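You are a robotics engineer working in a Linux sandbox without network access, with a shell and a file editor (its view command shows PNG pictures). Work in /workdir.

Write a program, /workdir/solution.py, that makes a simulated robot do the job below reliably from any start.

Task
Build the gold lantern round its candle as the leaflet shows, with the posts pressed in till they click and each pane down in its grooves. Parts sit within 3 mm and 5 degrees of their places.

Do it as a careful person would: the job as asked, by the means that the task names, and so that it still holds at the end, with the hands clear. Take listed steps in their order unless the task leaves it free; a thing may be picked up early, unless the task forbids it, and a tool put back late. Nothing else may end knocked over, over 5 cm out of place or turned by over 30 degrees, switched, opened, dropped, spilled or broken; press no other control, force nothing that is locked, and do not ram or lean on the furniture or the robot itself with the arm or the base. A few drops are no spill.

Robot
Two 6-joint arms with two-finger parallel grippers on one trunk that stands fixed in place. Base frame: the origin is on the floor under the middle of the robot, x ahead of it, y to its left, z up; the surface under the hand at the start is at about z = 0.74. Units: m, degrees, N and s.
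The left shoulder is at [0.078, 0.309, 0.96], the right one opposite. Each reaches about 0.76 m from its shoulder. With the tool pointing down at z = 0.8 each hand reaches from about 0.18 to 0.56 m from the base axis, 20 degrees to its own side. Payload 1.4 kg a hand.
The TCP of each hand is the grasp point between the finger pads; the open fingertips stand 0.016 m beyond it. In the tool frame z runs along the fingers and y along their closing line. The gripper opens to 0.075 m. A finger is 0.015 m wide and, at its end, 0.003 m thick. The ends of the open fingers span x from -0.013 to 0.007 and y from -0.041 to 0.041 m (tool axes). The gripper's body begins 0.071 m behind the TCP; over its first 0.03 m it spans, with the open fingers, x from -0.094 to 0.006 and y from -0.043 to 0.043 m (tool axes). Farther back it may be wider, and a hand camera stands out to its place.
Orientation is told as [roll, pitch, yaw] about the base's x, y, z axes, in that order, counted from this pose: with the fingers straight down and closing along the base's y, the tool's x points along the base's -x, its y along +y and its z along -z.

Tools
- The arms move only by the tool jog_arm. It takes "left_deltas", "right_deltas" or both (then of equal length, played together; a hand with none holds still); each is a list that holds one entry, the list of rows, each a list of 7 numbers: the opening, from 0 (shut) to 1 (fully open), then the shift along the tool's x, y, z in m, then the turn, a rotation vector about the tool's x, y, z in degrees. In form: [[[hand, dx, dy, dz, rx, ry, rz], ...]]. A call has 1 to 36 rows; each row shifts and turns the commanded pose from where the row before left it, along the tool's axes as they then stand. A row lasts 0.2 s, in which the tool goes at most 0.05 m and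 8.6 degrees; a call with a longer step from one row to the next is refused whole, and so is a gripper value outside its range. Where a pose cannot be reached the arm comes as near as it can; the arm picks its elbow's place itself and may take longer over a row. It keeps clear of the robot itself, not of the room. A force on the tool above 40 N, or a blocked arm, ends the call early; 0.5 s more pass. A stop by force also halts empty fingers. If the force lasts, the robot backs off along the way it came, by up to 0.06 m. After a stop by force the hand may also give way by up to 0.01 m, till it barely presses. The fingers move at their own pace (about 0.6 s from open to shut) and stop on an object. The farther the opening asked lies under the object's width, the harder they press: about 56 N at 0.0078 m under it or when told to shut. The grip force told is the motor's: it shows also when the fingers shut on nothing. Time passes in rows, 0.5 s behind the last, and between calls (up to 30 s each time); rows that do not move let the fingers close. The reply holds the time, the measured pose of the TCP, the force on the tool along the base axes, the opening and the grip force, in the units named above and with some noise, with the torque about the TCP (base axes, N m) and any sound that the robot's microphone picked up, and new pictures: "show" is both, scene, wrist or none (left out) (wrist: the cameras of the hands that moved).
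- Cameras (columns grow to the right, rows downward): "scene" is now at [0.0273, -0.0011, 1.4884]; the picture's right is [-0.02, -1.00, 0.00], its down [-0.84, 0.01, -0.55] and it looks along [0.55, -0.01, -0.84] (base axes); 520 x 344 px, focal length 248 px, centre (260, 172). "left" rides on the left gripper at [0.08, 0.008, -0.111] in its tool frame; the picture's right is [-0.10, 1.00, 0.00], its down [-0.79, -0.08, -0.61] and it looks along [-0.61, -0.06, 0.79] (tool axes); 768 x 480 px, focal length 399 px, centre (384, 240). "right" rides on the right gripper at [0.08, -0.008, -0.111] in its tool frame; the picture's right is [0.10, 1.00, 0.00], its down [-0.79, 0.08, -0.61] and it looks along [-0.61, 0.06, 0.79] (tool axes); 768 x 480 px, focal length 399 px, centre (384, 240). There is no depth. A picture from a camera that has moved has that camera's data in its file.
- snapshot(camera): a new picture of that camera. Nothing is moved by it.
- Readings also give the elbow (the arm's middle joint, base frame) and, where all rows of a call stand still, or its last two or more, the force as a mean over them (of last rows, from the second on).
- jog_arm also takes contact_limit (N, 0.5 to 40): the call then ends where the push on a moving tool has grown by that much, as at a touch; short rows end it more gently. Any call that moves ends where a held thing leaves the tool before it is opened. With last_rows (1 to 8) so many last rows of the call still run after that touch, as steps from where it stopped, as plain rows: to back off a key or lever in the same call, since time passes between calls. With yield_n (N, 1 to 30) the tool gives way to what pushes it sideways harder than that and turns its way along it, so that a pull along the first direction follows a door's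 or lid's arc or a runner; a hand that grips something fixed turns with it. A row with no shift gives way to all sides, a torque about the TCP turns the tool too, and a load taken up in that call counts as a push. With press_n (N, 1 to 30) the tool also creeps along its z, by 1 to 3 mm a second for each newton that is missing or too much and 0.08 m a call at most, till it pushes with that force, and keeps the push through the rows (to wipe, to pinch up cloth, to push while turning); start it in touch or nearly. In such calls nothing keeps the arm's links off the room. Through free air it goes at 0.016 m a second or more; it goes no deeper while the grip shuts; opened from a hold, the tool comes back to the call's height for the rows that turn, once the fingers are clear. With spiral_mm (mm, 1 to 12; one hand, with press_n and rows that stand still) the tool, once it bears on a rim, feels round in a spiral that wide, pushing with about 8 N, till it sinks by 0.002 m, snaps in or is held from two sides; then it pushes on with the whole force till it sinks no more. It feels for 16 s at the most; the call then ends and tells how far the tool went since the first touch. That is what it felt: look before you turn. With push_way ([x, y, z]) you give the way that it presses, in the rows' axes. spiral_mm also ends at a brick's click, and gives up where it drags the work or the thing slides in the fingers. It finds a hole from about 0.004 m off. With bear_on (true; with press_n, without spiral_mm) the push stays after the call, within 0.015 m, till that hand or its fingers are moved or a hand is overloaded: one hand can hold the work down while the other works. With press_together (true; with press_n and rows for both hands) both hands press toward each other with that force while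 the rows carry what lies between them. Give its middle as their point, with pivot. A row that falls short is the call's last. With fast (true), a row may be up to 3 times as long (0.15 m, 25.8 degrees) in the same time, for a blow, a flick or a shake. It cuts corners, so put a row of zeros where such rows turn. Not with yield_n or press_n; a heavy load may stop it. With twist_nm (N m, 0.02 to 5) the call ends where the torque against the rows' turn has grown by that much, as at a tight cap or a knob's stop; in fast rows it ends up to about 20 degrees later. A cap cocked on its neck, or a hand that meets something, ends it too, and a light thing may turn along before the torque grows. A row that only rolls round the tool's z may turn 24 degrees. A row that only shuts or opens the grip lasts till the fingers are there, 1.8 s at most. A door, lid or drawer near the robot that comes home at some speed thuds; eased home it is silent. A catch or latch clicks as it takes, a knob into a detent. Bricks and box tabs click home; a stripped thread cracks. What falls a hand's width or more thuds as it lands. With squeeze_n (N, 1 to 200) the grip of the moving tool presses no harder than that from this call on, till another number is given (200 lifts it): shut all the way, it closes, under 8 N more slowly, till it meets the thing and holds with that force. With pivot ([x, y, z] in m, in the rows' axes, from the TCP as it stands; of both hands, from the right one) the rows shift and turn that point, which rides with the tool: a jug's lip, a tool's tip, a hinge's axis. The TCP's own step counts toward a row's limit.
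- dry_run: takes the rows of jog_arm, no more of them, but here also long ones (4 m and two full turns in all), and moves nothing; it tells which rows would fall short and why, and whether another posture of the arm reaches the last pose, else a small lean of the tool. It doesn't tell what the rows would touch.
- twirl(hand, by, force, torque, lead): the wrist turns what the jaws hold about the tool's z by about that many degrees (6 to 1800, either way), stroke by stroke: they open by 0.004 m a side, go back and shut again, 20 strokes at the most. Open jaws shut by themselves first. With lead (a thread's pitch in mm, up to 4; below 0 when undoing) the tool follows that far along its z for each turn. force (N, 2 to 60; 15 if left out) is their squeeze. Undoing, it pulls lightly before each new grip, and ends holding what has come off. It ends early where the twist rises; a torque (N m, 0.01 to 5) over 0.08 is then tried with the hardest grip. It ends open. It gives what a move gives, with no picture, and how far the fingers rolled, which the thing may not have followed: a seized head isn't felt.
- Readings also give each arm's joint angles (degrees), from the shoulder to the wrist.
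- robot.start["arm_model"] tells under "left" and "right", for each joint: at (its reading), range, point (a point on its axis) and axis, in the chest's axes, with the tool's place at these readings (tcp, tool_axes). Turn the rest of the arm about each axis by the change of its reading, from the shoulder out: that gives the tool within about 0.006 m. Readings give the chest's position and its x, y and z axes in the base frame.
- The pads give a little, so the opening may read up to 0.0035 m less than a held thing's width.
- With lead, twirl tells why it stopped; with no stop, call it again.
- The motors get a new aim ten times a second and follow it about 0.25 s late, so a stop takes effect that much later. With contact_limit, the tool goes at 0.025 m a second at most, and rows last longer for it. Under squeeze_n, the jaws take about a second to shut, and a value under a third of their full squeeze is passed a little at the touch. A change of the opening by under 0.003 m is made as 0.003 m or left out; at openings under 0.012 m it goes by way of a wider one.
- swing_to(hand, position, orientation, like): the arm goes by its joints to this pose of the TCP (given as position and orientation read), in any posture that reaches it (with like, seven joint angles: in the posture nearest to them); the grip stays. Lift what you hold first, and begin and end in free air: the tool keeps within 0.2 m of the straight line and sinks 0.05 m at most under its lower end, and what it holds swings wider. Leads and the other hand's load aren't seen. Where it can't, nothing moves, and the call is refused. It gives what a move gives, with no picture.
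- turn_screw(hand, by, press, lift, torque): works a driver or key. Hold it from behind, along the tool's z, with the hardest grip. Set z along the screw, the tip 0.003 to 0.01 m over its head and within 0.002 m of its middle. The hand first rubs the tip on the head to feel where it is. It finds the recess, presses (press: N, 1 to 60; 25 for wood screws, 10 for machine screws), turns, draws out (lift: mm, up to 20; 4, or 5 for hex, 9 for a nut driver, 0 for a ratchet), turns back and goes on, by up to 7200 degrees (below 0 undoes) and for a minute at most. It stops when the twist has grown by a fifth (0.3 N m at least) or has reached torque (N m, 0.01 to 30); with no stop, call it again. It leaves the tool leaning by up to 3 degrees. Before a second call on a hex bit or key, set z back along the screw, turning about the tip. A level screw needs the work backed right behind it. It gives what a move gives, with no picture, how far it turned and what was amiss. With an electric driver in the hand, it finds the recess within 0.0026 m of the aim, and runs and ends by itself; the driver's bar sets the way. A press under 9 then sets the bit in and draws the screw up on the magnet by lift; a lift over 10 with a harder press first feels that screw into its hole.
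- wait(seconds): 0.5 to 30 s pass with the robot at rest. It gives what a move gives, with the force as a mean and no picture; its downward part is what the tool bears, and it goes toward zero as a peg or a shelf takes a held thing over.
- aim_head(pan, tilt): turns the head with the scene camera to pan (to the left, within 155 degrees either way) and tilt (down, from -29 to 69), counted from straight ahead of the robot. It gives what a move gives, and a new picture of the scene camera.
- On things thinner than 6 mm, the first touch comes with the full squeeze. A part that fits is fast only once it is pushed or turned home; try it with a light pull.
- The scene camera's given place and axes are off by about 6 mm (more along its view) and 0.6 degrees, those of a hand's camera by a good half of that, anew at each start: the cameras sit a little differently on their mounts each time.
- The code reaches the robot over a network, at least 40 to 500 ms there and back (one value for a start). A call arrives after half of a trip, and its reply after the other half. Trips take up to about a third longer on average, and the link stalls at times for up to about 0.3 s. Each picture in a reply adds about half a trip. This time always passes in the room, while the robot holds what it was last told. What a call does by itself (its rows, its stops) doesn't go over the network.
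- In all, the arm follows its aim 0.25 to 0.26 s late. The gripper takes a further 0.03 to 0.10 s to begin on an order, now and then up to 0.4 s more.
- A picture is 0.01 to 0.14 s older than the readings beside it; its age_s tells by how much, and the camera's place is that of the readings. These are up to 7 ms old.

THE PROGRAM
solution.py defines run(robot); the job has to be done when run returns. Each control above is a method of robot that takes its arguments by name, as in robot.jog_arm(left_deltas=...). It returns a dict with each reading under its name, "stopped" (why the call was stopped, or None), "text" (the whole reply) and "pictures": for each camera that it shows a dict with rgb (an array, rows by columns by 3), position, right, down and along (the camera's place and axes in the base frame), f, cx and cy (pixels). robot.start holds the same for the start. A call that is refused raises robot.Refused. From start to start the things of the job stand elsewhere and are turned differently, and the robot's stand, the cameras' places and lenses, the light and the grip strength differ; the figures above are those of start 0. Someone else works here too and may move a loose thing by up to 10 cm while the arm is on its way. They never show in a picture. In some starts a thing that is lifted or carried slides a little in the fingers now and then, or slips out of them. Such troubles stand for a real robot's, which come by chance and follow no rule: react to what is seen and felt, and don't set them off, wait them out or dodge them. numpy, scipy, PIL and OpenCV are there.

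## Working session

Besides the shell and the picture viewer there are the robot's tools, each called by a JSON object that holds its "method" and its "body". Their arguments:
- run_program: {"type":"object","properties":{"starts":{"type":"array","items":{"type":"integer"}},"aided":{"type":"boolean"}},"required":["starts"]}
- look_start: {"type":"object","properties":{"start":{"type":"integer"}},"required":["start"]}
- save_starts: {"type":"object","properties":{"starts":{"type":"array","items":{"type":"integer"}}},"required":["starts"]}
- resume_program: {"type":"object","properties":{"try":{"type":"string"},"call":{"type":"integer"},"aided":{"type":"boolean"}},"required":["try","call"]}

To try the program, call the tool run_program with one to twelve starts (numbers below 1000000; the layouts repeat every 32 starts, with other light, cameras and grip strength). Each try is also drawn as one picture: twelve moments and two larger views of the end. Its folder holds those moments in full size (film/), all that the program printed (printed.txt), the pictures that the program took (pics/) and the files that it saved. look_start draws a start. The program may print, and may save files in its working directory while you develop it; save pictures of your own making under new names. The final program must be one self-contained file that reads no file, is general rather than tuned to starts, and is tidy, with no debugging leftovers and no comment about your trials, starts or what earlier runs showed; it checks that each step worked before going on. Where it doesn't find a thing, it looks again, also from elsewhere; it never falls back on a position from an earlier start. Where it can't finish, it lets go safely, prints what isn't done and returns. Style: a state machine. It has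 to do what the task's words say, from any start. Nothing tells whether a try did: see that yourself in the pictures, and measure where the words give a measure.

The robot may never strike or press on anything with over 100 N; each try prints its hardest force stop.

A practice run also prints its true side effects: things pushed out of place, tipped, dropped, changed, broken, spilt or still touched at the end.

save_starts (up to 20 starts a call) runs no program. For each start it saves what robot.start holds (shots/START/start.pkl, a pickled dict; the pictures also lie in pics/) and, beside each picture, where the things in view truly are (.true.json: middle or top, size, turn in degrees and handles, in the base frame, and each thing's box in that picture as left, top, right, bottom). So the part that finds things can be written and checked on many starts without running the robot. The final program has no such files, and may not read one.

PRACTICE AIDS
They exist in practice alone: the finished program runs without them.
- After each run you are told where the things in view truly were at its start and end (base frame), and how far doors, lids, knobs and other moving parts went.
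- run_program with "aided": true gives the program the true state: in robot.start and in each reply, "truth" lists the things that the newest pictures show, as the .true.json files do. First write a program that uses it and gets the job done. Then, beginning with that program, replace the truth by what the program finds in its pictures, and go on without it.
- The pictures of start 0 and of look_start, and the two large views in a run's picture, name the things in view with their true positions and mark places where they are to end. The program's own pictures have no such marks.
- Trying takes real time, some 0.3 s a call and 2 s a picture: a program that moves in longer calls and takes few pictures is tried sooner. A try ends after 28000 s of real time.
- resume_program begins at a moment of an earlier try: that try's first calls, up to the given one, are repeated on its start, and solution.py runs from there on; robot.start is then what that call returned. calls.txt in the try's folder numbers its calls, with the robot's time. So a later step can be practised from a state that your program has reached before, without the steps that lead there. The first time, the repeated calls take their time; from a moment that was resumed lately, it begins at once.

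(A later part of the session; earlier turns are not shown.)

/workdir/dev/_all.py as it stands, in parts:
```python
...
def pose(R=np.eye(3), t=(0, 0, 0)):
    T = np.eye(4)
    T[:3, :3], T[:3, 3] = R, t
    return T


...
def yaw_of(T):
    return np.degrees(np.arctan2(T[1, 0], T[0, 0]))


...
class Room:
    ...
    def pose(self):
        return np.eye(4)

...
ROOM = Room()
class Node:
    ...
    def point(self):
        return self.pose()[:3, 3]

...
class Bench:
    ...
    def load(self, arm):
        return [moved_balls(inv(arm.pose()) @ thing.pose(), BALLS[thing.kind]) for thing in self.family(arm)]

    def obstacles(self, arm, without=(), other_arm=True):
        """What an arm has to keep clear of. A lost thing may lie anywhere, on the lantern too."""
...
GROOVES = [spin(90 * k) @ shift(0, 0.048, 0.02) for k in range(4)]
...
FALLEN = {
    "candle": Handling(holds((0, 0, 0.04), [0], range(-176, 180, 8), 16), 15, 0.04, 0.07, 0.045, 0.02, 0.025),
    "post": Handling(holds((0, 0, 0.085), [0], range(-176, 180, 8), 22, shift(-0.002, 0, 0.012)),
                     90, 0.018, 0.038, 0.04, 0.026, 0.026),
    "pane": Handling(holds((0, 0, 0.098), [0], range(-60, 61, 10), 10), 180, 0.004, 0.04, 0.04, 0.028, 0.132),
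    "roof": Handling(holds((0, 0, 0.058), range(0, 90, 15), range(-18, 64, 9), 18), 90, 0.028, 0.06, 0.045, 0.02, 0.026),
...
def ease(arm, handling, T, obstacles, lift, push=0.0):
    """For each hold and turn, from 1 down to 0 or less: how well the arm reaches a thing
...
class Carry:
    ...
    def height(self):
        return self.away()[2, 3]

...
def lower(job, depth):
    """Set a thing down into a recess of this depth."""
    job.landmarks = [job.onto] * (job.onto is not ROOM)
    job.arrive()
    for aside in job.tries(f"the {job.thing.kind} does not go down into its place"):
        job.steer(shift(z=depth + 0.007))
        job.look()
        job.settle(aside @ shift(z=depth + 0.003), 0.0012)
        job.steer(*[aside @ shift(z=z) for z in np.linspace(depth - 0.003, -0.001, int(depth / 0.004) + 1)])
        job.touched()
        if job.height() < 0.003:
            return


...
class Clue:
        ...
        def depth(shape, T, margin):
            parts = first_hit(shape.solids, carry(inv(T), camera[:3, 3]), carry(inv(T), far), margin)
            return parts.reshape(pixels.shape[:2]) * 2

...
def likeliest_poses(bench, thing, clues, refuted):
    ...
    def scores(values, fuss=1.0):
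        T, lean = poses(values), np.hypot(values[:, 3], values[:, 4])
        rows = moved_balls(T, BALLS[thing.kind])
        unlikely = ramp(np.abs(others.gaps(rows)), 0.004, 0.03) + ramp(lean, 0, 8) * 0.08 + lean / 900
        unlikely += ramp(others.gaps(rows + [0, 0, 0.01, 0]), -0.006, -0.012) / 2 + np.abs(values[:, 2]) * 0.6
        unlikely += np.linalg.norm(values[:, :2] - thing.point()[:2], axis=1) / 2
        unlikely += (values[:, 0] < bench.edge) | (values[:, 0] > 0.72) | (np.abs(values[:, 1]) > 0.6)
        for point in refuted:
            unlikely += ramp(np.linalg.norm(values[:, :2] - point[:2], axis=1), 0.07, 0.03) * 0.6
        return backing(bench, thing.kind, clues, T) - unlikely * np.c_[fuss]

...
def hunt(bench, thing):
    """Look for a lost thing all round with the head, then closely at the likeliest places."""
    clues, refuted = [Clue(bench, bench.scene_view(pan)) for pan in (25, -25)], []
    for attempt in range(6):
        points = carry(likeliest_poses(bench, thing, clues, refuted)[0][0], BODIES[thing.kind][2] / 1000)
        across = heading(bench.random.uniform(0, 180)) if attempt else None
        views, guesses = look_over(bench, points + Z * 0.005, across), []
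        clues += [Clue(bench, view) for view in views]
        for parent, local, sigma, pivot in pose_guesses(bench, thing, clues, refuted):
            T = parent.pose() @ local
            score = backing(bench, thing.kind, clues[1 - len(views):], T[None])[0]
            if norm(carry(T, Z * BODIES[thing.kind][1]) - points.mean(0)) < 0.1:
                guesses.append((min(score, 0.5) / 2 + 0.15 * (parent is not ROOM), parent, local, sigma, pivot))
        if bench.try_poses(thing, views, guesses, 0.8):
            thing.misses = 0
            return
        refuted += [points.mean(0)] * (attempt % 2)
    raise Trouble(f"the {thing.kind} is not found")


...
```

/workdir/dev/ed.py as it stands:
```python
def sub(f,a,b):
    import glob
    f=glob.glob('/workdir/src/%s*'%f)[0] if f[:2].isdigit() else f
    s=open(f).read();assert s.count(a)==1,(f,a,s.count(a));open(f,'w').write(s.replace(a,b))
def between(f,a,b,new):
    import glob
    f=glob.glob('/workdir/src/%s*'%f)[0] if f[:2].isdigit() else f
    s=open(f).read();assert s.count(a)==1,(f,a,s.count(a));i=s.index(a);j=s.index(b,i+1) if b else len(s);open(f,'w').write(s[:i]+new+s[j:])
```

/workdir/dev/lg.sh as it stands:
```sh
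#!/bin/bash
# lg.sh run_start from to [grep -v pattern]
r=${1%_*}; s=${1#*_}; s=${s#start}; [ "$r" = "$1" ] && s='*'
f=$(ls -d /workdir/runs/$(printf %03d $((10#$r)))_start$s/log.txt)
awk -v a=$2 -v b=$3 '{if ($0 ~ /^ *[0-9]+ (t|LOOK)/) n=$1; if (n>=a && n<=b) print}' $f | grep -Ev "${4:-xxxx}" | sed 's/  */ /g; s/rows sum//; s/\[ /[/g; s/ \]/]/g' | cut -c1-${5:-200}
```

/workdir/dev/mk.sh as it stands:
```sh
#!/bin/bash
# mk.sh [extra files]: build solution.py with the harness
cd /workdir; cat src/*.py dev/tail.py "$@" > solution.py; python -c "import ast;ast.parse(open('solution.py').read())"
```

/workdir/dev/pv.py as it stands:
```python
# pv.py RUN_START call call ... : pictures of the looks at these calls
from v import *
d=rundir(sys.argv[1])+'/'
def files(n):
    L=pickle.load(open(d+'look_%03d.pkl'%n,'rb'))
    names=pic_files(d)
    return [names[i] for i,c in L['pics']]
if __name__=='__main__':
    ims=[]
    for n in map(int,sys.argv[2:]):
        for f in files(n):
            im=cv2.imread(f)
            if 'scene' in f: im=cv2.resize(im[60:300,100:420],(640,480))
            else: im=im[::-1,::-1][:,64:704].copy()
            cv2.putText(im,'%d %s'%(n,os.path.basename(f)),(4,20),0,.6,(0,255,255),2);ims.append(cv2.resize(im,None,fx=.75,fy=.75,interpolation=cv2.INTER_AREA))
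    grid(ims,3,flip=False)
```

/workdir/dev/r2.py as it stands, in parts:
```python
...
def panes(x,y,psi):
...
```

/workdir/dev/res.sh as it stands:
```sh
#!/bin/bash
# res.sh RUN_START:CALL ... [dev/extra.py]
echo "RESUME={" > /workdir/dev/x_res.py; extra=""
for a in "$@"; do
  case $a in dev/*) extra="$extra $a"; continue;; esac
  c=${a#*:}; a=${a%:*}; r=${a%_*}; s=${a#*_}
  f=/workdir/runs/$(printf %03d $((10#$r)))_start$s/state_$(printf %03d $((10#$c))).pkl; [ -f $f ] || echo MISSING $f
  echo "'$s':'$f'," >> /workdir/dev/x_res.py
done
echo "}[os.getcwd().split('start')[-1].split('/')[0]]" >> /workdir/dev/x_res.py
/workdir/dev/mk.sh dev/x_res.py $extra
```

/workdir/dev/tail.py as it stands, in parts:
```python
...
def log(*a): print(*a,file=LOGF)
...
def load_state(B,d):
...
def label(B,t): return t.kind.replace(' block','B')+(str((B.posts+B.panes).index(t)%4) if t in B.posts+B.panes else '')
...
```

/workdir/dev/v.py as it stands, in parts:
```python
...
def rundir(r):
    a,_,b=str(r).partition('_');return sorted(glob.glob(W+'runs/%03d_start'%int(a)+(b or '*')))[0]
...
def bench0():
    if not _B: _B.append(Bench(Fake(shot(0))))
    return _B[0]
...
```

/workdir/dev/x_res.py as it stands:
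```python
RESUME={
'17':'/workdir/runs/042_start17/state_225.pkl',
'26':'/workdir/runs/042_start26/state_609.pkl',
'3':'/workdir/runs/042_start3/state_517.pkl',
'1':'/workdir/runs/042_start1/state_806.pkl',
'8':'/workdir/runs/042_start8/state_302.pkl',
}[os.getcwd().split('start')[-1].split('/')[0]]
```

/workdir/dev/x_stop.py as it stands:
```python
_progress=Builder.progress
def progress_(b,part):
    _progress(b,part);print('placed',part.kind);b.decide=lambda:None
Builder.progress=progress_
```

```bash
cd /workdir/dev; ./lg.sh 44_17 10 127 'miss|settle' 150 | cut -c1-150 | awk 'NR<75'; echo; ./lg.sh 48_1 5 32 'miss|settle' 170
```

```text
 12 t392.1 l 13  [-51.6 -293.3 141.5] at [479.1 154.3 916.6] F [-2.6, 2.0, -0.8] op 0.0748 
 16 LOOK s l r base:121/0.83 roof:81/0.99 postB:205/0.98 paneB:169/0.99 candle:13/1.00 post0:147/0.90 post2:27/0.74 post3:37/0.73 pane0:86/0.85 pane1:
 TRY post1 0.19 122/0.38 [552.71 212.35 795.3] [-0.59 -0.22 0.78]
 TRY post1 0.21 98/0.32 [553.27 212.81 796.59] [0.6 0.28 -0.75]
 TRY post1 0.13 127/0.31 [542.68 208.15 806.15] [-0.57 -0.22 0.79]
 TRY post1 0.24 130/0.42 [565.34 199.36 783.21] [-0.47 -0.52 0.72]
 TRY post1 0.25 124/0.44 [565.89 199.32 782.76] [0.5 0.49 -0.72]
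 TRY post1 0.19 110/0.37 [561.82 192.42 791.64] [-0.66 0.11 0.75]
 TRY post1 0.21 118/0.46 [562.32 191.79 792.41] [0.66 -0.18 -0.73]
 TRY post1 -0.01 129/0.49 [514.05 200.76 846.83] [-0.59 -0.22 0.78]
 TRY post1 0.25 98/0.77 [568.22 212.16 776.71] [-0.37 -0.78 0.5]
 TRY post1 0.25 97/0.69 [567.98 211.16 777.52] [0.34 0.8 -0.5]
 TRY post1 0.03 99/0.11 place [530.18 290.65 815.44] [-0. 0. 1.]
 16 t FOUND [568.22 212.16 776.71] [-0.37 -0.78 0.5]
 16 t STATE set_post
 18 t406.9 l 19  [-1.1 -5.8 96.3] at [526.7 161.7 835.6] F [-1.2, 0.5, 0.4] op 0.0377 
 19 LOOK l postB:38/0.97 post0:106/0.89 MISSING ['post1'] 0.2s
 20 LOOK l postB:38/1.00 post0:108/0.89 MISSING ['post1'] 0.2s
 20 t TROUBLE Trouble('the post is not seen where it should be')
 20 t STATE recover
 21 t409.7 l 1  [0.6 1. -2.4] at [526.1 162.6 835.6] F [0.2, -1.6, -0.4] op 0.0377 
 22 t411.2 l 3  [-0.4 -0.2 -20.4] at [514.5 155.1 847.8] F [0.5, -1.5, -1.0] op 0.0377 
 22 t STATE survey
 24 LOOK s base:97/0.90 roof:30/1.00 paneB:54/1.00 candle:11/1.00 post2:27/0.81 post3:22/0.64 pane0:37/0.84 pane1:38/0.87 pane2:33/0.85 pane3:55/0.78 
 26 t420.0 l 24  [335.9 148.1 -180.] at [276.1 400.3 1030.8] F [0.6, -0.1, 0.2] op 0.0377 
 28 LOOK s base:97/0.90 roof:67/1.00 postB:70/0.99 paneB:54/1.00 candle:11/1.00 post0:29/0.69 post1:12/0.50 post2:27/0.81 post3:22/0.64 pane0:37/0.86 
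 29 LOOK l roof:53/0.96 postB:130/1.00 post0:119/0.84 MISSING ['post1'] 0.2s
 30 LOOK r base:26/0.62 paneB:116/0.97 post3:14/0.86 pane0:47/0.83 pane1:107/0.82 pane2:151/0.74 pane3:187/0.83 0.1s
 30 t STATE set_post
 32 t433.0 r 36  [-398.8 280.7 492.4] at [563.3 119.8 839.4] F [0.1, -0.2, -0.3] op 0.0377 
 33 t434.8 r 4  [12. 15.3 28.5] at [564.5 137.2 808.8] F [-0.7, 0.5, 1.4] op 0.0377 
 34 LOOK r roof:73/0.90 postB:113/0.96 post0:88/0.94 MISSING ['post1'] 0.3s
 35 LOOK r roof:72/0.89 postB:113/0.96 post0:88/0.92 MISSING ['post1'] 0.3s
 35 t TROUBLE Trouble('the post is not seen where it should be')
 35 t STATE recover
 36 t437.7 l 1  [-1.3 0.7 0.9] at [276. 400.2 1030.5] F [-0.2, 0.2, -0.6] op 0.0377 
 37 t438.8 r 1  [-0.2 -3.9 -2.2] at [565.6 137.3 810.1] F [-1.3, 0.4, 0.5] op 0.0377 
 38 t440.4 r 3  [1.4 0.4 -21.2] at [560.9 117.5 812.6] F [0.6, 1.4, -1.0] op 0.0377 
 38 t STATE survey
 40 LOOK s base:97/0.91 roof:67/1.00 postB:69/0.99 paneB:1/0.00 candle:11/1.00 post0:30/0.73 post1:12/0.50 post2:27/0.74 post3:13/0.69 pane0:24/0.75 p
 42 t451.4 r 36  [384. -216.5 -548.] at [280.3 -400.3 1022.1] F [0.9, -0.5, 0.4] op 0.0377 
 44 LOOK s base:97/0.90 roof:67/1.00 postB:68/0.99 paneB:52/1.00 candle:11/1.00 post0:30/0.73 post1:12/0.50 post2:27/0.78 post3:22/0.64 pane0:37/0.86 
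 45 LOOK l roof:53/0.96 postB:129/1.00 post0:120/0.88 0.1s
 46 LOOK r base:27/0.59 paneB:116/0.97 post3:21/0.86 pane0:123/0.83 pane1:139/0.79 pane2:153/0.78 pane3:195/0.82 0.1s
 46 t STATE find
 52 t466.2 l 10  [-74. -234. 123.] at [413. 185.2 942.8] F [-1.5, 0.3, 0.4] op 0.0748 
 56 LOOK s l r base:131/0.79 roof:53/1.00 postB:174/0.95 paneB:168/0.99 candle:12/1.00 post0:134/0.81 post2:27/0.70 post3:43/0.79 pane0:162/0.84 pane1
 TRY post1 -0.06 135/0.36 [565.68 171.1 795.46] [-0.62 -0.2 0.76]
 TRY post1 -0.05 130/0.33 [565.4 170.44 795.52] [0.6 0.16 -0.79]
 TRY post1 0.10 102/0.38 [567.58 187.47 789.03] [-0.67 0.15 0.73]
 TRY post1 0.12 111/0.39 [560.86 206.03 786.7] [-0.62 -0.18 0.76]
 TRY post1 0.10 112/0.41 [552.7 207.19 795.4] [-0.59 -0.23 0.77]
 TRY post1 0.14 108/0.29 [564.62 200.54 787.48] [-0.63 -0.04 0.78]
 TRY post1 0.12 106/0.41 [561.68 196.42 791.93] [-0.58 -0.21 0.78]
 56 t NOTFOUND [568.5 212.45 776.61] [-0.37 -0.78 0.51]
 58 t478.6 l 3  [-26.2 -1. 59.6] at [462.7 180.9 900.6] F [-1.0, 1.1, -0.6] op 0.0748 
 62 LOOK s l r base:121/0.79 roof:67/1.00 postB:178/0.99 paneB:167/0.99 candle:12/1.00 post0:125/0.89 post2:27/0.70 post3:42/0.79 pane0:163/0.87 pane1
 TRY post1 0.25 91/0.54 [565.6 199.6 779.01] [-0.76 0.19 0.62]
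 TRY post1 0.25 93/0.60 [564.89 200.74 779.41] [0.76 -0.21 -0.61]
 TRY post1 0.25 104/0.47 [565.34 196.19 781.41] [-0.76 0.19 0.62]
 TRY post1 0.25 100/0.43 [566.48 195.55 780.31] [0.76 -0.15 -0.63]
 TRY post1 0.25 80/0.46 [562.49 201.96 781.22] [-0.77 0.14 0.63]
 TRY post1 0.25 81/0.60 [561.84 203.67 781.41] [0.76 -0.14 -0.63]
 TRY post1 0.20 102/0.97 [590.22 235.72 748.93] [0.23 -0.97 0.]
 TRY post1 0.17 104/0.90 [590.35 235.06 748.93] [-0.24 0.97 -0.]
 TRY post1 0.24 85/0.29 [565.52 192.11 783.54] [-0.72 0.14 0.68]
 TRY post1 0.21 72/0.36 [564.71 191.25 782.09] [0.72 -0.1 -0.69]
 TRY post1 0.25 66/0.42 [557.47 205.62 788.78] [-0.75 -0.09 0.65]
 TRY post1 0.25 64/0.34 [557.72 205.48 789.13] [0.75 0.1 -0.65]
 62 t FOUND [590.22 235.72 748.93] [0.23 -0.97 0.]
 62 t STATE set_post
 64 t507.4 l 36  [-137.9 -84.1 107.4] at [615.8 203.5 840.8] F [-0.1, 0.2, 1.1] op 0.0377 
 65 t510.3 l 10  [-8. 18.7 34.8] at [601.6 203. 803.] F [3.8, -0.6, -0.7] op 0.0377 
 66 LOOK l roof:21/0.95 postB:61/1.00 post0:59/0.95 post1:137/0.92 0.1s

 8 t1121.7 r 15  [-11.5 335.6 35.4] at [301.7 -82.6 993.5] F [-1.2, -1.4, 0.0] op 0.0746 
 10 t1126.2 l 18  [3.7 -380.8 13.5] at [214.4 38. 1017.6] F [0.8, -0.1, 0.4] op 0.0749 
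 14 LOOK s l r base:319/0.78 roof:104/0.97 postB:130/0.98 paneB:168/0.90 candle:88/0.92 post0:219/0.90 post1:164/0.80 post2:169/0.76 post3:258/0.92 pane0:247/0.84 pane1:2
 TRY pane2 0.02 220/0.84 [407.82 -50.19 818.81] [0.01 -0. 1.]
 TRY pane2 0.00 35/1.00 [356.04 -78.91 742.01] [-1. -0.05 -0.]
 TRY pane2 0.01 152/0.47 [395.91 -33.71 814.19] [0.04 -0.03 1.]
 TRY pane2 -0.00 9/0.33 [360.85 -59.22 741.99] [0.27 -0.96 -0.]
 TRY pane2 0.10 164/0.52 place [363.87 -100.42 817.42] [0. 0. 1.]
 14 t FOUND [407.82 -50.19 818.81] [0.01 -0. 1.]
 14 t STATE set_pane
 16 t1140.7 l 19  [6.4 382.7 -17.5] at [281.2 394.9 1029.1] F [0.0, -0.1, -0.5] op 0.0749 
 18 t1144.1 r 13  [-54.7 -84.6 97.4] at [418. -71.9 909.9] F [-0.8, 0.1, -0.1] op 0.0263 
 19 LOOK r base:189/0.50 roof:45/0.67 postB:140/0.99 post0:101/0.73 pane2:115/0.36 MISSING ['candle', 'post1', 'post2', 'post3', 'pane0', 'pane1', 'base', 'pane2'] 0.4s
 SHIFT pane2 [1.95 -18.35 -0.23 -3.9 -2. 0.9]
 20 LOOK r base:162/0.47 roof:45/0.64 postB:141/0.99 post0:101/0.75 pane2:94/0.49 MISSING ['candle', 'post1', 'post2', 'post3', 'pane0', 'pane1', 'base', 'pane2'] 0.4s
 20 t TROUBLE Trouble('the pane is not seen where it should be')
 20 t STATE recover
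 21 t1146.4 l 1  [2. 0.5 -2.] at [277.8 393.8 1029.5] F [1.7, -0.2, 1.0] op 0.0749 
 22 t1147.3 r 1  [-0.5 0.5 -3.4] at [417.5 -72. 910.2] F [-2.4, -0.7, -1.7] op 0.0263 
 23 t1148.4 r 2  [-0.1 2.6 -10.7] at [415.2 -73.3 917.9] F [1.1, 0.2, 0.3] op 0.0263 
 23 t STATE survey
 25 LOOK s base:74/0.86 roof:52/1.00 postB:58/0.97 paneB:49/0.94 candle:11/1.00 post0:19/0.79 post1:19/0.68 post2:21/0.71 post3:13/0.38 pane2:23/0.65 pane3:49/0.78 MISSIN
 27 t1155.4 r 22  [313.6 -143.3 -186.2] at [276.5 -401.9 1026.9] F [0.9, -1.0, 1.6] op 0.0263 ['heard: thud, thud'] 
 29 LOOK s base:68/0.81 roof:52/1.00 postB:58/0.97 paneB:66/0.94 candle:11/1.00 post0:19/0.79 post1:18/0.67 post2:21/0.86 post3:13/0.31 pane0:30/0.60 pane2:2/0.00 pane3:4
 30 LOOK l roof:115/0.98 postB:122/1.00 0.1s
 31 LOOK r paneB:99/0.99 post1:53/0.74 pane3:180/0.85 MISSING ['base'] 0.3s
 31 t STATE set_pane
 31 t TROUBLE Trouble('no hand can take a pane to its place')
 31 t STATE recover
 32 t1158.9 l 1  [3.5 -0.8 -1.2] at [275.1 392.3 1030.] F [0.4, -0.4, 0.8] op 0.0749 
```

```bash
cd /workdir/dev; cat > q.py <<'E'
import glob,re
for f in sorted(glob.glob('/workdir/runs/0[2-9]*/log.txt')):
    if int(f.split('runs/')[1][:3])<26: continue
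    tries=[];L=open(f).read().split('\n')
    for i,l in enumerate(L):
        m=re.match(r'\s+TRY (\w+) (\S+) (\d+)/(\S+)',l)
        if m: tries.append((float(m[2])+float(m[4]),m[1],float(m[2]),int(m[3]),float(m[4]),'place' in l))
        m=re.match(r'\s*(\d+) t (NOT)?FOUND \[([^\]]*)\]',l)
        if m:
            if not m[2] and tries:
                nxt=[x for x in L[i+1:] if 'TROUBLE' in x or 'LEFT' in x][:1]
                print(f.split('/')[-2],m[1],*max(tries)[1:],'|',nxt and nxt[0][5:75])
            tries=[]
E
python q.py | awk '$4<0.2 || /TROUBLE/' ; ./lg.sh 44_17 66 127 'settle' 140 | awk 'NR<70'
```

```text
026_start3 197 post0 0.25 305 0.83 False | t TROUBLE Trouble('the base is not seen where it should be')
026_start3 263 base 0.24 369 0.79 False | t TROUBLE Trouble('dropped on purpose')
026_start3 292 post0 0.25 245 0.93 False | t TROUBLE Trouble('no hand can take a post to its place')
026_start7 759 pane3 0.04 511 0.82 False | t TROUBLE Trouble('no hand can take a pane to its place')
029_start7 254 pane3 -0.0 296 0.89 False | t TROUBLE Trouble('the fingers missed the pane')
034_start15 93 post0 0.25 270 0.93 False | t TROUBLE Trouble('no hand can take a post to its place')
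034_start20 400 pane1 0.07 497 0.84 False | FT pane1 right [-0.71  0.15  0.34  0.15  0.05  0.14] [-0.4   0.2   0.1
034_start20 648 roof 0.25 305 0.68 False | t TROUBLE Trouble('no hand can take a roof to its place')
034_start22 344 pane0 0.02 351 0.91 False | FT pane0 left [ 0.39  0.75  0.1   0.12 -0.25  0.24] [-0.02  0.22  0.15
034_start22 774 roof 0.01 56 0.8 False | t TROUBLE Trouble('no hand can take a roof to its place')
034_start9 71 candle 0.25 165 0.84 False | t TROUBLE Trouble('no hand can take a candle to its place')
034_start9 121 candle 0.25 168 0.87 False | t TROUBLE Trouble('no hand can take a candle to its place')
035_start61 609 base 0.2 172 0.92 False | t TROUBLE Trouble('no hand can take a roof to its place')
035_start61 619 roof 0.25 163 0.84 False | t TROUBLE Trouble('no hand can take a roof to its place')
036_start61 24 roof 0.13 256 0.75 False | FT roof right [-0.69  1.08  0.86 -0.04 -0.14 -0.06] [-0.33  0.6   0.56
038_start20 12 roof 0.25 252 0.96 False | t TROUBLE TypeError('let_() takes 1 positional argument but 2 were giv
039_start22 12 roof 0.25 238 0.89 False | t TROUBLE TypeError('let_() takes 1 positional argument but 2 were giv
041_start22 12 roof 0.25 245 0.93 False | t TROUBLE Trouble('the left arm did not get there: stopped in row 7 (l
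041_start22 111 roof 0.25 243 0.78 False | t TROUBLE Trouble('the roof does not go down into its place')
042_start1 312 post0 0.25 259 0.91 False | t TROUBLE Trouble('dropped on purpose')
042_start1 828 pane2 0.0 2 1.0 False | t TROUBLE Trouble('no hand can reach the pane to slide it')
042_start13 608 pane3 0.1 255 0.87 True | FT pane3 left [-0.6   0.29  0.57 -0.05  0.07  0.39] [-0.05  0.51  0.12
042_start26 151 post0 0.22 250 0.97 False | t TROUBLE Trouble('the post is not seen where it should be')
042_start26 639 pane1 -0.0 5 1.0 False | t TROUBLE Trouble('no hand can reach the pane to slide it')
042_start3 551 pane2 0.0 7 0.86 False | t TROUBLE Trouble('no hand can reach the pane to slide it')
042_start3 574 roof 0.25 216 0.93 False | t TROUBLE Trouble('no hand can reach the pane to slide it')
042_start8 302 post1 0.25 248 0.87 False | t TROUBLE Trouble('no hand can take a post to its place')
044_start17 16 post1 0.25 98 0.77 False | t TROUBLE Trouble('the post is not seen where it should be')
044_start17 62 post1 0.2 102 0.97 False | t TROUBLE Trouble('the post does not go down into its place')
047_start3 20 pane2 0.25 583 0.75 False | t TROUBLE Trouble('the pane is not seen where it should be')
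047_start3 58 roof 0.25 220 0.9 False | t TROUBLE Trouble('the pane is not seen where it should be')
047_start3 74 pane2 0.25 478 0.85 False | t TROUBLE Trouble('the pane is not seen where it should be')
048_start1 14 pane2 0.0 35 1.0 False | t TROUBLE Trouble('the pane is not seen where it should be')
 66 LOOK l roof:21/0.95 postB:61/1.00 post0:59/0.95 post1:137/0.92 0.1s
 67 t512.6 l 3  [2.2 -1.5 14.9] at [603.2 199.7 790.9] F [-3.0, 0.4, 0.4] op 0.0377 
 miss [-0.83 1.13 1.73] [-0.06 -0.39 -0.19] lead [0.44 -0.56 -0.89]
 68 t514.1 l 3  [0. 0.6 19.9] at [604.8 196.9 773.6] F [-1.2, 0.0, 0.4] op 0.0377 
 miss [0.44 0.2 3.29] [-0.04 -0.3 0.18] lead [0.17 -0.66 -2.55]
 69 LOOK l roof:10/1.00 postB:41/1.00 post0:34/0.94 post1:130/0.94 0.1s
 70 t516.2 l 2  [0.5 0.8 8.1] at [603.6 195.8 763.1] F [-2.7, 0.2, -0.8] op 0.0377 
 miss [-0.86 0.52 -0.84] [0.05 0.06 0.23] lead [0.52 -0.92 -2.12]
 71 t517.7 l 2  [0. 0. 0.] at [604.6 195.8 763.8] F [-0.7, 0.4, -0.2] op 0.0174 
 72 t519.7 l 5  [3.2 -2.3 -30.6] at [603.7 196.4 785.4] F [5.0, 0.0, -0.4] op 0.0174 
 miss [-0.8 0.28 -4.17] [0.02 0.4 0.03] lead [0.33 -0.14 2.2]
 73 LOOK l roof:13/1.00 postB:38/0.97 post0:57/0.98 post1:86/0.85 0.1s
 75 t529.7 l 36  [272.3 28.9 -103.7] at [434.5 148.4 834.4] F [-1.7, -0.5, -0.9] op 0.0174 
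 76 t533.1 l 12  [22.7 -90.1 23.] at [335.5 171.5 797.6] F [-0.4, 1.0, -1.4] op 0.0174 
 77 LOOK l base:122/0.87 roof:27/0.93 candle:8/1.00 post1:82/0.90 post2:12/0.92 0.1s
 78 t535.7 l 5  [-5.4 0.2 33.8] at [337.2 166.6 766.6] F [-0.9, -0.5, -0.6] op 0.0174 
 miss [-1.24 -0.46 1.24] [-0.27 0.03 -0.11] lead [0.57 0.27 -0.49]
 79 LOOK l base:58/0.91 roof:21/0.90 post1:81/0.94 0.1s
 80 t537.6 l 1  [-0.6 -0. 5.2] at [337. 166.7 762.6] F [0.7, 0.5, 3.0] op 0.0174 
 miss [-1.22 -0.07 1.77] [-0.22 -0.05 -0.11] lead [1.14 0.36 -1.31]
 81 t538.7 l 1  [0.3 0.3 0.9] at [337.3 167.3 762.5] F [-1.5, 1.1, 2.7] op 0.0174 
 miss [-0.78 0.41 1.73] [0.05 0.24 0.03] lead [1.53 0.13 -2.06]
 82 t539.9 l 1  [-0. 0.4 0.8] at [337.4 167.2 762.6] F [-0.8, 0.9, 1.9] op 0.0174 
 miss [-0.66 0.32 1.83] [-0.03 0.17 0.02] lead [1.86 -0.04 -2.87]
 83 t541.0 l 1  [-0. 0.3 0.8] at [337.3 166.4 762.3] F [-0.7, 0.8, 6.8] op 0.0174 
 miss [-0.79 -0.3 1.24] [0.26 0.17 -0.07] lead [2.21 0.16 -3.5]
 84 t542.2 l 1  [0.3 0.1 0.7] at [337.3 166.4 762.3] F [-1.8, 0.9, 5.5] op 0.0174 
 miss [-0.77 -0.29 1.24] [0.18 0.11 -0.08] lead [2.56 0.36 -4.13]
 85 t543.5 l 1  [0.3 0.1 0.7] at [337.8 167.6 762.] F [-1.2, 2.2, 7.4] op 0.0174 
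 miss [0.05 0.57 0.95] [0.17 0.11 0.22] lead [2.62 -0.04 -4.61]
 86 t544.7 l 1  [-1.1 0.1 6.4] at [337.5 167. 760.6] F [-3.3, 1.4, 13.8] op 0.0174 
 miss [-0.47 0.41 4.95] [0.45 -0.16 -0.1] lead [2.83 -0.17 -7.36]
 87 LOOK l base:43/0.93 roof:21/1.00 post1:80/0.90 0.1s
 88 t546.5 l 1  [-0.2 -1.9 -10.6] at [337.4 166.8 762.] F [1.6, 0.0, 1.6] op 0.0174 
 89 t547.7 l 1  [0.6 0.4 -3.1] at [337.3 166.9 762.1] F [-0.4, 0.4, -1.0] op 0.0174 
 miss [-0.96 -0.07 -2.08] [0.05 -0.09 -0.21] lead [0.4 0.16 0.97]
 90 LOOK l base:43/0.93 roof:21/0.95 post1:76/0.96 0.1s
 91 t549.5 l 1  [0.1 0. 3.2] at [337.2 167. 761.9] F [-1.2, -0.3, 5.2] op 0.0174 
 miss [-0.93 -0.41 2.95] [-0.41 0.42 0.06] lead [0.86 0.3 -0.1]
 92 t550.7 l 1  [0.2 0.2 1.1] at [337.1 166.7 761.9] F [0.5, 0.5, 5.8] op 0.0174 
 miss [-1.21 -0.45 2.95] [-0.42 0.43 -0.14] lead [1.38 0.58 -1.15]
 93 t551.8 l 1  [0.4 0.1 1.1] at [336.9 166.6 762.3] F [-2.5, 1.0, 6.2] op 0.0174 
 miss [-1.17 -0.54 2.81] [0.13 0.44 -0.01] lead [1.93 0.86 -2.36]
 94 t552.9 l 1  [0.3 0.2 1.2] at [337. 166.6 762.2] F [-1.7, 1.7, 6.2] op 0.0174 
 miss [-1.04 -0.51 2.71] [0.12 0.45 -0.01] lead [2.43 1.12 -3.51]
 95 t554.0 l 1  [0.3 0.1 1.2] at [337.4 166.6 761.5] F [-2.6, 2.0, 7.8] op 0.0174 
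 miss [-0.94 -0.09 1.66] [-0.11 -0.01 -0.39] lead [2.75 1.39 -4.3]
 96 t555.2 l 1  [0.2 0. 0.8] at [337.7 167.1 761.6] F [-1.2, 0.3, 6.3] op 0.0174 
 miss [-0.53 0.32 1.77] [-0.12 -0. -0.29] lead [2.89 1.39 -5.13]
 97 t556.4 l 1  [-0.1 0.1 0.8] at [337.8 167.1 761.2] F [-3.0, -0.1, 8.5] op 0.0174 
 miss [-0.4 0.35 1.39] [-0.07 0.08 -0.28] lead [2.97 1.37 -5.75]
 98 t557.5 l 1  [-0.1 0. 0.6] at [338. 167.5 761.2] F [-2.5, 0.9, 8.0] op 0.0174 
 miss [0.04 0.56 1.41] [-0.01 0.15 -0.06] lead [2.92 1.13 -6.36]
 99 t558.6 l 1  [-1.2 -0.1 6.5] at [338.2 167.5 760.5] F [-4.1, 0.5, 15.6] op 0.0174 
 miss [0.54 0.69 5.23] [0.78 -0.48 0.01] lead [2.68 0.81 -9.55]
 100 LOOK l base:32/1.00 roof:36/1.00 post1:77/0.94 0.1s
 101 t560.5 l 1  [-0.1 -0.9 -13.1] at [337.4 166.1 761.8] F [1.3, -0.9, 0.6] op 0.0174 
 102 t561.6 l 1  [0.1 -0.5 -2.3] at [336.8 167.3 761.8] F [-0.3, -0.2, -0.9] op 0.0174 
 miss [-0.99 -0.27 -1.3] [0.19 -0.07 -0.1] lead [0.46 0.2 0.53]
 103 LOOK l base:29/1.00 roof:37/1.00 post1:76/0.93 0.1s
 104 t563.4 l 1  [0. 0.1 3.] at [336.6 166.4 761.6] F [0.6, 1.1, 5.4] op 0.0174 
 miss [-1.35 -1.25 2.99] [-0.23 0.4 -0.08] lead [1.08 0.86 -0.64]
 105 t564.6 l 1  [0.6 -0. 1.3] at [337. 167.3 761.6] F [-0.5, -0.1, 3.7] op 0.0174 
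 miss [-0.86 -0.43 3.02] [-0.32 0.36 0.] lead [1.49 1.06 -1.81]
 106 t565.7 l 1  [0.2 0.1 1.2] at [337.2 167.7 761.3] F [-2.5, -0.4, 6.4] op 0.0174 
 miss [-0.65 -0. 2.75] [-0.35 0.38 -0.] lead [1.8 1.04 -2.82]
 107 t566.8 l 1  [-0. 0.2 1.] at [337.3 167.8 761.3] F [-1.4, 0.3, 6.5] op 0.0174 
 miss [-0.53 0.13 2.77] [-0.37 0.4 -0.] lead [2.05 0.97 -3.81]
 108 t567.9 l 1  [-0.1 0.2 1.] at [336.9 167. 761.3] F [-2.2, 0.9, 8.5] op 0.0174 
```

```bash
cd /workdir/dev; cat > e.py <<'E'
from ed import *
sub('58','''(min(score, 0.5) / 2 + 0.15 * (parent is not ROOM), parent''','''(min(score, 0.3) + 0.15 * (parent is not ROOM), parent''')
sub('58','''guesses, 0.8):''','''guesses, 0.95):''')
sub('58','''-0.006, -0.012) / 2 + np.abs''','''-0.006, -0.01) + np.abs''')
sub('56','''    """Set a thing down into a recess of this depth."""''','''    """Set a thing down into a recess of this depth. On the table the fingertips may touch first."""''')
sub('56','''        if job.height() < 0.003:
''','''        if job.height() < (0.009 if job.onto is ROOM else 0.003):
''')
E
python e.py; cd ..; dev/res.sh 42_17:225 42_1:806 dev/x_stop.py
```

```text
(no output)
```

{"method": "resume_program", "body": {"try": "042_start1", "call": 806, "aided": true}}

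```text
start 1: the program ran to its end; ended at 1637 s after 246 calls; force stops 0; side effects: none; picture: runs/049_start1/film.png
truly, at the start (base frame, m): lantern base middle [0.438, 0.1, 0.754], turned 64.0 degrees; lantern candle middle [0.606, 0.085, 0.78], turned 72.0 degrees; lantern roof middle [0.429, 0.366, 0.776], turned -68.0 degrees; trellis pane middle [0.366, -0.253, 0.804], turned -123.0 degrees; trellis pane middle [0.408, -0.28, 0.804], turned -123.0 degrees; trellis pane middle [0.45, -0.307, 0.804], turned -123.0 degrees; trellis pane middle [0.492, -0.335, 0.804], turned -123.0 degrees; lantern post middle [0.649, 0.358, 0.813], turned -87.0 degrees; lantern post middle [0.652, 0.298, 0.813], turned -87.0 degrees; lantern post middle [0.655, 0.238, 0.813], turned -87.0 degrees; lantern post middle [0.658, 0.178, 0.813], turned -87.0 degrees; slotted block middle [0.429, -0.294, 0.753], turned -123.0 degrees; large crystal ball middle [0.56, -0.575, 0.757], turned -90.0 degrees; cross arm middle [0.425, -0.725, 0.761], turned -90.0 degrees
truly, at the end (base frame, m): lantern base middle [0.38, -0.063, 0.754], turned 86.0 degrees; lantern candle middle [0.379, -0.063, 0.8], turned 53.0 degrees; lantern roof middle [0.429, 0.366, 0.776], turned -68.0 degrees; trellis pane middle [0.363, -0.26, 0.804], turned -121.0 degrees; trellis pane middle [0.39, -0.164, 0.755], turned -121.0 degrees; trellis pane middle [0.383, -0.015, 0.818], turned 175.0 degrees; trellis pane middle [0.427, -0.067, 0.818], turned -94.0 degrees; lantern post middle [0.328, -0.107, 0.814], turned 176.0 degrees; lantern post middle [0.424, -0.115, 0.814], turned -94.0 degrees; lantern post middle [0.431, -0.019, 0.814], turned -94.0 degrees; lantern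 post middle [0.335, -0.012, 0.814], turned 177.0 degrees; slotted block middle [0.427, -0.298, 0.753], turned -121.0 degrees; large crystal ball middle [0.56, -0.575, 0.757], turned -90.0 degrees
42 find Trouble: the pane is not found
94 find Trouble: the pane is not found
140 set_pane Trouble: the pane is not seen where it should be
186 set_pane Trouble: the pane is not seen where it should be
212 set_pane Trouble: no hand can reach the pane to slide it
224 set_pane Trouble: no hand can reach the pane to slide it
232 set_pane Trouble: no hand can reach the pane to slide it
239 set_pane Trouble: no hand can reach the pane to slide it
246 set_pane Trouble: no hand can reach the pane to slide it
Not done: pane (2), roof (1)
calls 246 pics 131 real s 607 cpu 239
```

{"method": "resume_program", "body": {"try": "042_start17", "call": 225, "aided": true}}

```text
start 17: the program ran to its end; ended at 588 s after 138 calls; force stops 0; side effects: none; picture: runs/050_start17/film.png
truly, at the start (base frame, m): lantern base middle [0.452, -0.073, 0.754], turned -122.0 degrees; lantern candle middle [0.507, 0.149, 0.78], turned 38.0 degrees; lantern roof middle [0.36, 0.329, 0.776], turned -41.0 degrees; trellis pane middle [0.442, -0.258, 0.804], turned -107.0 degrees; trellis pane middle [0.49, -0.273, 0.804], turned -107.0 degrees; trellis pane middle [0.538, -0.287, 0.804], turned -107.0 degrees; trellis pane middle [0.585, -0.301, 0.804], turned -107.0 degrees; lantern post middle [0.548, 0.406, 0.813], turned -95.0 degrees; lantern post middle [0.542, 0.346, 0.813], turned -95.0 degrees; lantern post middle [0.537, 0.287, 0.813], turned -95.0 degrees; lantern post middle [0.531, 0.227, 0.813], turned -95.0 degrees; large crystal ball middle [0.51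, -0.575, 0.757], turned -90.0 degrees; cross arm middle [0.375, -0.725, 0.761], turned -90.0 degrees; slotted block middle [0.514, -0.28, 0.753], turned -107.0 degrees; small crystal ball middle [0.51, -0.66, 0.755], turned -90.0 degrees; post block middle [0.539, 0.316, 0.75], turned -95.0 degrees
truly, at the end (base frame, m): lantern base middle [0.369, -0.053, 0.754], turned -86.0 degrees; lantern candle middle [0.369, -0.054, 0.8], turned -93.0 degrees; lantern roof middle [0.364, 0.328, 0.776], turned -41.0 degrees; trellis pane middle [0.442, -0.258, 0.804], turned -107.0 degrees; trellis pane middle [0.49, -0.273, 0.804], turned -107.0 degrees; trellis pane middle [0.538, -0.287, 0.804], turned -107.0 degrees; trellis pane middle [0.585, -0.301, 0.804], turned -107.0 degrees; lantern post middle [0.42, -0.098, 0.814], turned -177.0 degrees; lantern post middle [0.324, -0.104, 0.814], turned -177.0 degrees; lantern post middle [0.414, -0.002, 0.814], turned 3.0 degrees; lantern post middle [0.531, 0.227, 0.813], turned -95.0 degrees; slotted block middle [0.514, -0.28, 0.753], turned -107.0 degrees; lantern leaflet middle [0.759, 0.128, 0.873], turned -73.0 degrees; post block middle [0.539, 0.317, 0.75], turned -95.0 degrees
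2 find Trouble: the left arm did not get there: it came to rest elsewhere
placed post
calls 138 pics 35 real s 241 cpu 27
```

```bash
cd /workdir/dev; ./lg.sh 49_1 0 215 'miss|settle|TRY| t[0-9.]+ [lr] ' 170 | cut -c1-170; grep -n "thud\|leant" ../runs/049_start1/log.txt | cut -c1-200
```

```text
 0 t STATE find
 14 LOOK s l r base:311/0.71 roof:127/0.94 postB:197/0.96 paneB:180/0.96 candle:89/0.92 post0:265/0.77 post1:196/0.84 post2:116/0.66 post3:177/0.64 pane0:312/0.75 pane1:1
 14 t NOTFOUND [341.07 -100.1 1053.96] [-0.01 -0. 1.]
 18 LOOK s l r base:309/0.69 roof:128/0.94 postB:202/0.97 paneB:180/0.95 candle:89/0.91 post0:260/0.78 post1:198/0.82 post2:115/0.67 post3:174/0.64 pane0:316/0.76 pane1:1
 18 t NOTFOUND [341.07 -100.1 1053.96] [-0.01 -0. 1.]
 26 LOOK s l r base:355/0.80 roof:97/0.87 postB:113/0.96 paneB:138/0.99 candle:50/1.00 post0:180/0.87 post1:236/0.69 post2:240/0.73 post3:154/0.73 pane0:241/0.71 pane1:22
 26 t NOTFOUND [341.07 -100.1 1053.96] [-0.01 -0. 1.]
 32 LOOK s l r base:348/0.79 roof:121/0.98 postB:70/0.96 paneB:170/1.00 candle:56/0.96 post0:188/0.84 post1:183/0.84 post2:220/0.81 post3:216/0.88 pane0:252/0.81 pane1:25
 32 t NOTFOUND [341.07 -100.1 1053.96] [-0.01 -0. 1.]
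 38 LOOK s l r base:183/0.86 roof:24/1.00 postB:31/0.87 paneB:131/0.99 candle:10/1.00 post0:89/0.81 post1:114/0.82 post2:151/0.85 post3:90/0.83 pane0:145/0.82 pane1:133/0
 38 t NOTFOUND [341.07 -100.1 1053.96] [-0.01 -0. 1.]
 42 LOOK s l r base:184/0.87 roof:24/1.00 postB:31/0.97 paneB:131/0.99 candle:10/1.00 post0:91/0.81 post1:115/0.80 post2:150/0.83 post3:90/0.82 pane0:142/0.80 pane1:132/0
 42 t NOTFOUND [341.07 -100.1 1053.96] [-0.01 -0. 1.]
 42 t TROUBLE Trouble('the pane is not found')
 42 t STATE recover
 44 t STATE find
 60 LOOK s l r base:239/0.78 roof:109/0.97 postB:90/0.99 paneB:272/0.97 candle:57/0.93 post0:212/0.75 post1:149/0.83 post2:171/0.87 post3:240/0.73 pane0:197/0.82 pane1:22
 60 t NOTFOUND [341.07 -100.1 1053.96] [-0.01 -0. 1.]
 68 LOOK s l r base:89/0.87 roof:129/0.96 postB:101/1.00 paneB:173/0.94 candle:66/1.00 post0:118/0.69 post1:174/0.70 post2:101/0.75 post3:113/0.83 pane0:206/0.79 pane1:16
 68 t NOTFOUND [341.07 -100.1 1053.96] [-0.01 -0. 1.]
 74 LOOK s l r base:69/0.86 roof:52/1.00 paneB:202/0.94 candle:11/1.00 post0:100/0.72 post1:80/0.81 post2:34/0.85 post3:48/0.65 pane0:73/0.81 pane1:39/0.92 pane3:210/0.68
 74 t NOTFOUND [341.07 -100.1 1053.96] [-0.01 -0. 1.]
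 82 LOOK s l r base:357/0.78 roof:103/0.87 postB:144/0.97 paneB:134/0.99 candle:52/1.00 post0:207/0.81 post1:235/0.69 post2:234/0.71 post3:133/0.78 pane0:230/0.73 pane1:2
 82 t NOTFOUND [341.07 -100.1 1053.96] [-0.01 -0. 1.]
 90 LOOK s l r base:218/0.73 roof:32/1.00 postB:105/0.96 paneB:309/0.93 candle:51/0.98 post0:260/0.86 post1:131/0.77 post2:73/0.79 post3:156/0.85 pane0:184/0.72 pane1:178
 90 t NOTFOUND [341.07 -100.1 1053.96] [-0.01 -0. 1.]
 94 LOOK s l r base:218/0.78 roof:32/1.00 postB:105/0.96 paneB:310/0.91 candle:51/1.00 post0:262/0.89 post1:132/0.84 post2:72/0.81 post3:153/0.84 pane0:189/0.73 pane1:179
 94 t NOTFOUND [341.07 -100.1 1053.96] [-0.01 -0. 1.]
 94 t TROUBLE Trouble('the pane is not found')
 94 t STATE recover
 97 t STATE find
 113 LOOK s l r base:311/0.77 roof:46/0.70 postB:177/0.99 paneB:160/0.89 candle:115/0.97 post0:246/0.85 post1:208/0.70 post2:136/0.68 post3:199/0.70 pane0:153/0.78 pane1:
 113 t NOTFOUND [341.07 -100.1 1053.96] [-0.01 -0. 1.]
 121 LOOK s l r base:14/0.57 postB:190/0.99 paneB:126/0.90 candle:63/0.81 post0:125/0.78 post1:143/0.79 post2:124/0.71 post3:92/0.61 pane0:148/0.79 pane1:205/0.63 pane3:2
 121 t FOUND [372.76 -102.93 909.14] [0.83 0.03 0.56]
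 121 t STATE set_pane
 STOP 8.09 base [331.8 12.46] [-0.06 1.] left [-0.5 0. -0.87] station [327.79 80.85] -177 off [33.84 -184.32 165.23 -47.44 -91.19 -95.31] from [372.62 -100.94 909.23] -17
 126 LOOK l post2:31/0.84 post3:19/0.84 pane1:64/0.70 pane2:46/0.85 0.2s
 SHIFT pane2 [-0.77 0.01 3.91 -0.01 -1.12 0.01]
 134 LOOK l post2:51/0.86 post3:53/0.91 pane1:103/0.77 pane2:52/0.58 0.2s
 SHIFT pane1 [0.39 1.15 2.89 -1.64 0.1 0.8]
 139 LOOK r base:75/0.60 roof:62/0.98 postB:143/0.99 paneB:79/0.66 candle:33/1.00 post2:64/0.83 pane0:192/0.68 pane1:99/0.80 pane3:82/0.65 MISSING ['post1', 'pane2'] 0.5s
 140 LOOK r base:75/0.61 roof:62/0.97 postB:144/0.99 paneB:79/0.65 candle:33/1.00 post2:66/0.83 pane0:192/0.67 pane1:97/0.79 pane3:82/0.66 MISSING ['post1', 'pane2'] 0.4s
 140 t TROUBLE Trouble('the pane is not seen where it should be')
 140 t STATE recover
 143 t STATE survey
 145 LOOK s base:67/0.82 roof:52/1.00 postB:57/0.98 paneB:65/1.00 candle:11/1.00 post0:20/0.80 post1:18/0.83 post2:17/0.82 post3:14/0.50 pane0:32/0.69 pane1:1/1.00 pane3:
 149 LOOK s base:67/0.84 roof:52/1.00 postB:57/0.98 paneB:68/0.97 candle:11/1.00 post0:20/0.80 post1:18/0.78 post2:17/0.88 post3:14/0.50 pane0:32/0.66 pane1:1/1.00 pane3:
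 150 LOOK l roof:120/0.94 postB:124/1.00 0.1s
 151 LOOK r base:28/0.61 paneB:102/0.99 post1:50/0.90 pane0:1/0.00 pane3:174/0.82 0.1s
 151 t STATE find
 163 LOOK s l r base:186/0.75 roof:56/0.61 postB:106/0.77 paneB:166/0.72 candle:75/0.96 post0:206/0.78 post1:222/0.89 post2:110/0.60 post3:122/0.75 pane0:240/0.64 pane1:1
 163 t NOTFOUND [370.01 -76.03 884.92] [0.77 -0.19 0.61]
 171 LOOK s l r base:100/0.83 roof:93/0.91 postB:106/0.98 paneB:164/0.78 candle:70/0.91 post0:177/0.86 post1:214/0.80 post2:97/0.77 post3:113/0.81 pane0:227/0.64 pane1:12
 171 t FOUND [373.1 -105.79 908.91] [0.82 -0.02 0.57]
 171 t STATE set_pane
 STOP 10.60 pane block [392.07 -335.17] [-0.54 -0.84] right [-0.17 0. -0.98] station [355.01 -392.78] 147 off [140.97 -252.67 165.46 89.58 -14.95 73.43] from [372.98 -103
 176 LOOK l post0:20/0.75 post1:26/1.00 post2:39/0.77 post3:9/0.78 pane0:50/0.64 pane1:46/0.85 pane2:186/0.85 0.2s
 SHIFT paneB [-2.95 3.53 -0. -0. -0. 1.45]
 185 LOOK l base:39/0.23 paneB:56/0.91 candle:24/0.21 post0:60/0.27 pane3:93/0.95 MISSING ['post1', 'pane0', 'pane2', 'base', 'post0'] 0.3s
 186 LOOK l base:12/0.33 paneB:56/0.88 candle:24/0.25 post0:49/0.18 post1:100/0.59 pane3:95/0.93 MISSING ['pane0', 'pane2', 'post0'] 0.3s
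 186 t TROUBLE Trouble('the pane is not seen where it should be')
 186 t STATE recover
 192 t STATE survey
 SHIFT base [8.72 -4.42 0.01 0.01 0.01 -6.29]
 SHIFT pane2 [-0.7 -0.03 -0.44 0.04 -4.16 -0.01]
 194 LOOK s base:66/0.91 roof:10/1.00 paneB:52/0.81 candle:11/1.00 post0:18/0.72 post1:18/0.67 post2:7/0.29 post3:13/0.38 pane0:14/0.57 pane1:1/1.00 pane2:71/0.56 pane3:4
 198 LOOK s base:70/0.86 roof:51/1.00 postB:58/1.00 paneB:67/0.79 candle:11/1.00 post0:17/0.71 post1:19/0.74 post2:15/0.80 post3:13/0.46 pane0:32/0.75 pane1:1/1.00 pane3:
 199 LOOK l roof:113/0.94 postB:120/1.00 0.1s
 200 LOOK r paneB:102/0.91 post1:77/0.74 pane0:2/1.00 pane3:176/0.83 MISSING ['base'] 0.2s
 200 t STATE find
 212 LOOK s l r base:319/0.70 roof:66/0.85 postB:166/0.98 paneB:141/0.72 candle:125/0.98 post0:221/0.85 post1:153/0.66 post2:131/0.78 post3:178/0.90 pane0:222/0.80 pane1:
 212 t FOUND [380.97 -156.46 754.38] [-0.86 0.5 0.1]
 212 t STATE site_base
 212 t STATE set_pane
 STOP 8.52 base [400.15 9.12] [0.07 1.] left [0.64 0. -0.77] station [405.25 77.43] -4 off [-6.82 -235.47 12.2 10.71 -6.37 63.24] from [380.95 -156.86 756.34] 59 1.2s
 212 t TROUBLE Trouble('no hand can reach the pane to slide it')
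 212 t STATE recover
 214 t STATE survey
```

```bash
cd /workdir/dev; cat > q.py <<'E'
from v import *
d=rundir('49_1');B=bench0();st,pl,name=pickle.load(open(d+'/state_121.pkl','rb'));load_state(B,st)
th=B.panes[2];H=FALLEN['pane'];print(th.pose())
for a in B.arms:
    print(a.side,'take',ease(a,H,th.pose(),B.obstacles(a,[th],other_arm=False),.028).T)
    for g in GROOVES: print('   leave',(B.base.pose()@g)[:2,3],ease(a,H,B.base.pose()@g,B.obstacles(a,[th],other_arm=False),H.rise).max(1))
st,pl,name=pickle.load(open(d+'/state_212.pkl','rb'));load_state(B,st)
for t in B.things: print(label(B,t),t.point()*1000,round(yaw_of(t.pose())),t.pose()[:3,2])
E
python q.py; python pv.py 49_1 212
```

```text
[[ 0.56 -0.07  0.83  0.32]
 [ 0.08  1.    0.03 -0.1 ]
 [-0.82  0.05  0.56  0.88]
 [ 0.    0.    0.    1.  ]]
left take [[-1. -1. -1. -1. -1. -1. -1. -1. -1. -1. -1. -1. -1.]
 [-1. -1. -1. -1. -1. -1. -1. -1. -1. -1. -1. -1. -1.]]
   leave [ 0.36 -0.01] [-0.91 -0.32 -0.26 -0.28 -0.35 -0.47 -1.   -0.01  0.65  1.    0.94 -1.   -1.  ]
   leave [ 0.31 -0.06] [-1.   -1.   -1.   -1.   -1.   -1.   -0.95 -0.1   0.85  1.    0.96  0.31 -0.36]
   leave [ 0.36 -0.1 ] [-0.61 -0.02  0.03  0.02 -0.05 -0.7  -0.81 -0.6  -0.39 -0.36  0.85 -0.98 -1.  ]
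   leave [ 0.41 -0.05] [-1.   -1.   -1.   -1.   -1.   -1.   -0.82 -0.53 -0.36  0.88  0.93  0.32 -0.36]
right take [[-1.   -1.   -1.   -1.   -1.   -1.   -1.   -1.   -1.   -1.   -1.   -0.78  0.32]
 [-1.   -1.   -1.   -1.   -1.   -1.   -1.   -1.   -1.   -1.   -1.   -1.   -1.  ]]
   leave [ 0.36 -0.01] [-1.   -1.   -1.   -1.   -1.   -1.   -1.    0.1   0.8   1.    0.94 -1.   -1.  ]
   leave [ 0.31 -0.06] [ 0.2   0.27  0.24  0.14  0.01 -0.16  0.1   0.53  0.93  1.    0.97  0.75 -0.16]
   leave [ 0.36 -0.1 ] [-1.   -1.   -1.   -1.   -1.   -0.84 -0.07  0.58  1.    1.    0.93 -0.98 -1.  ]
   leave [ 0.41 -0.05] [-0.94  0.3   0.5   0.42  0.31  0.17 -0.16 -0.18  0.35  0.8   0.96  0.49  0.31]
base [370.24 -55.84 740.01] -4 [0. 0. 1.]
roof [417.91 373.39 740.03] 22 [ 0. -0.  1.]
postB [641.89 276.59 739.98] -87 [-0. -0.  1.]
paneB [ 418.48 -290.97  739.93] 59 [-0.  0.  1.]
candle [370.22 -55.22 760.48] 56 [ 0. -0.  1.]
post0 [ 318.52 -100.34  760.7 ] 86 [ 0. -0.  1.]
post1 [ 414.46 -106.96  758.55] -93 [ 0.01 -0.    1.  ]
post2 [421.43 -11.55 760.26] -94 [0.01 0.   1.  ]
post3 [325.72  -4.12 760.74] 177 [0. 0. 1.]
pane0 [418.38 -59.76 760.03] 86 [-0.  0.  1.]
pane1 [373.88  -7.52 760.27] -5 [ 0. -0.  1.]
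pane2 [ 431.25 -185.83  748.81] -121 [-0.86  0.5   0.1 ]
pane3 [ 353.53 -253.17  746.  ] 59 [ 0.01 -0.    1.  ]
```

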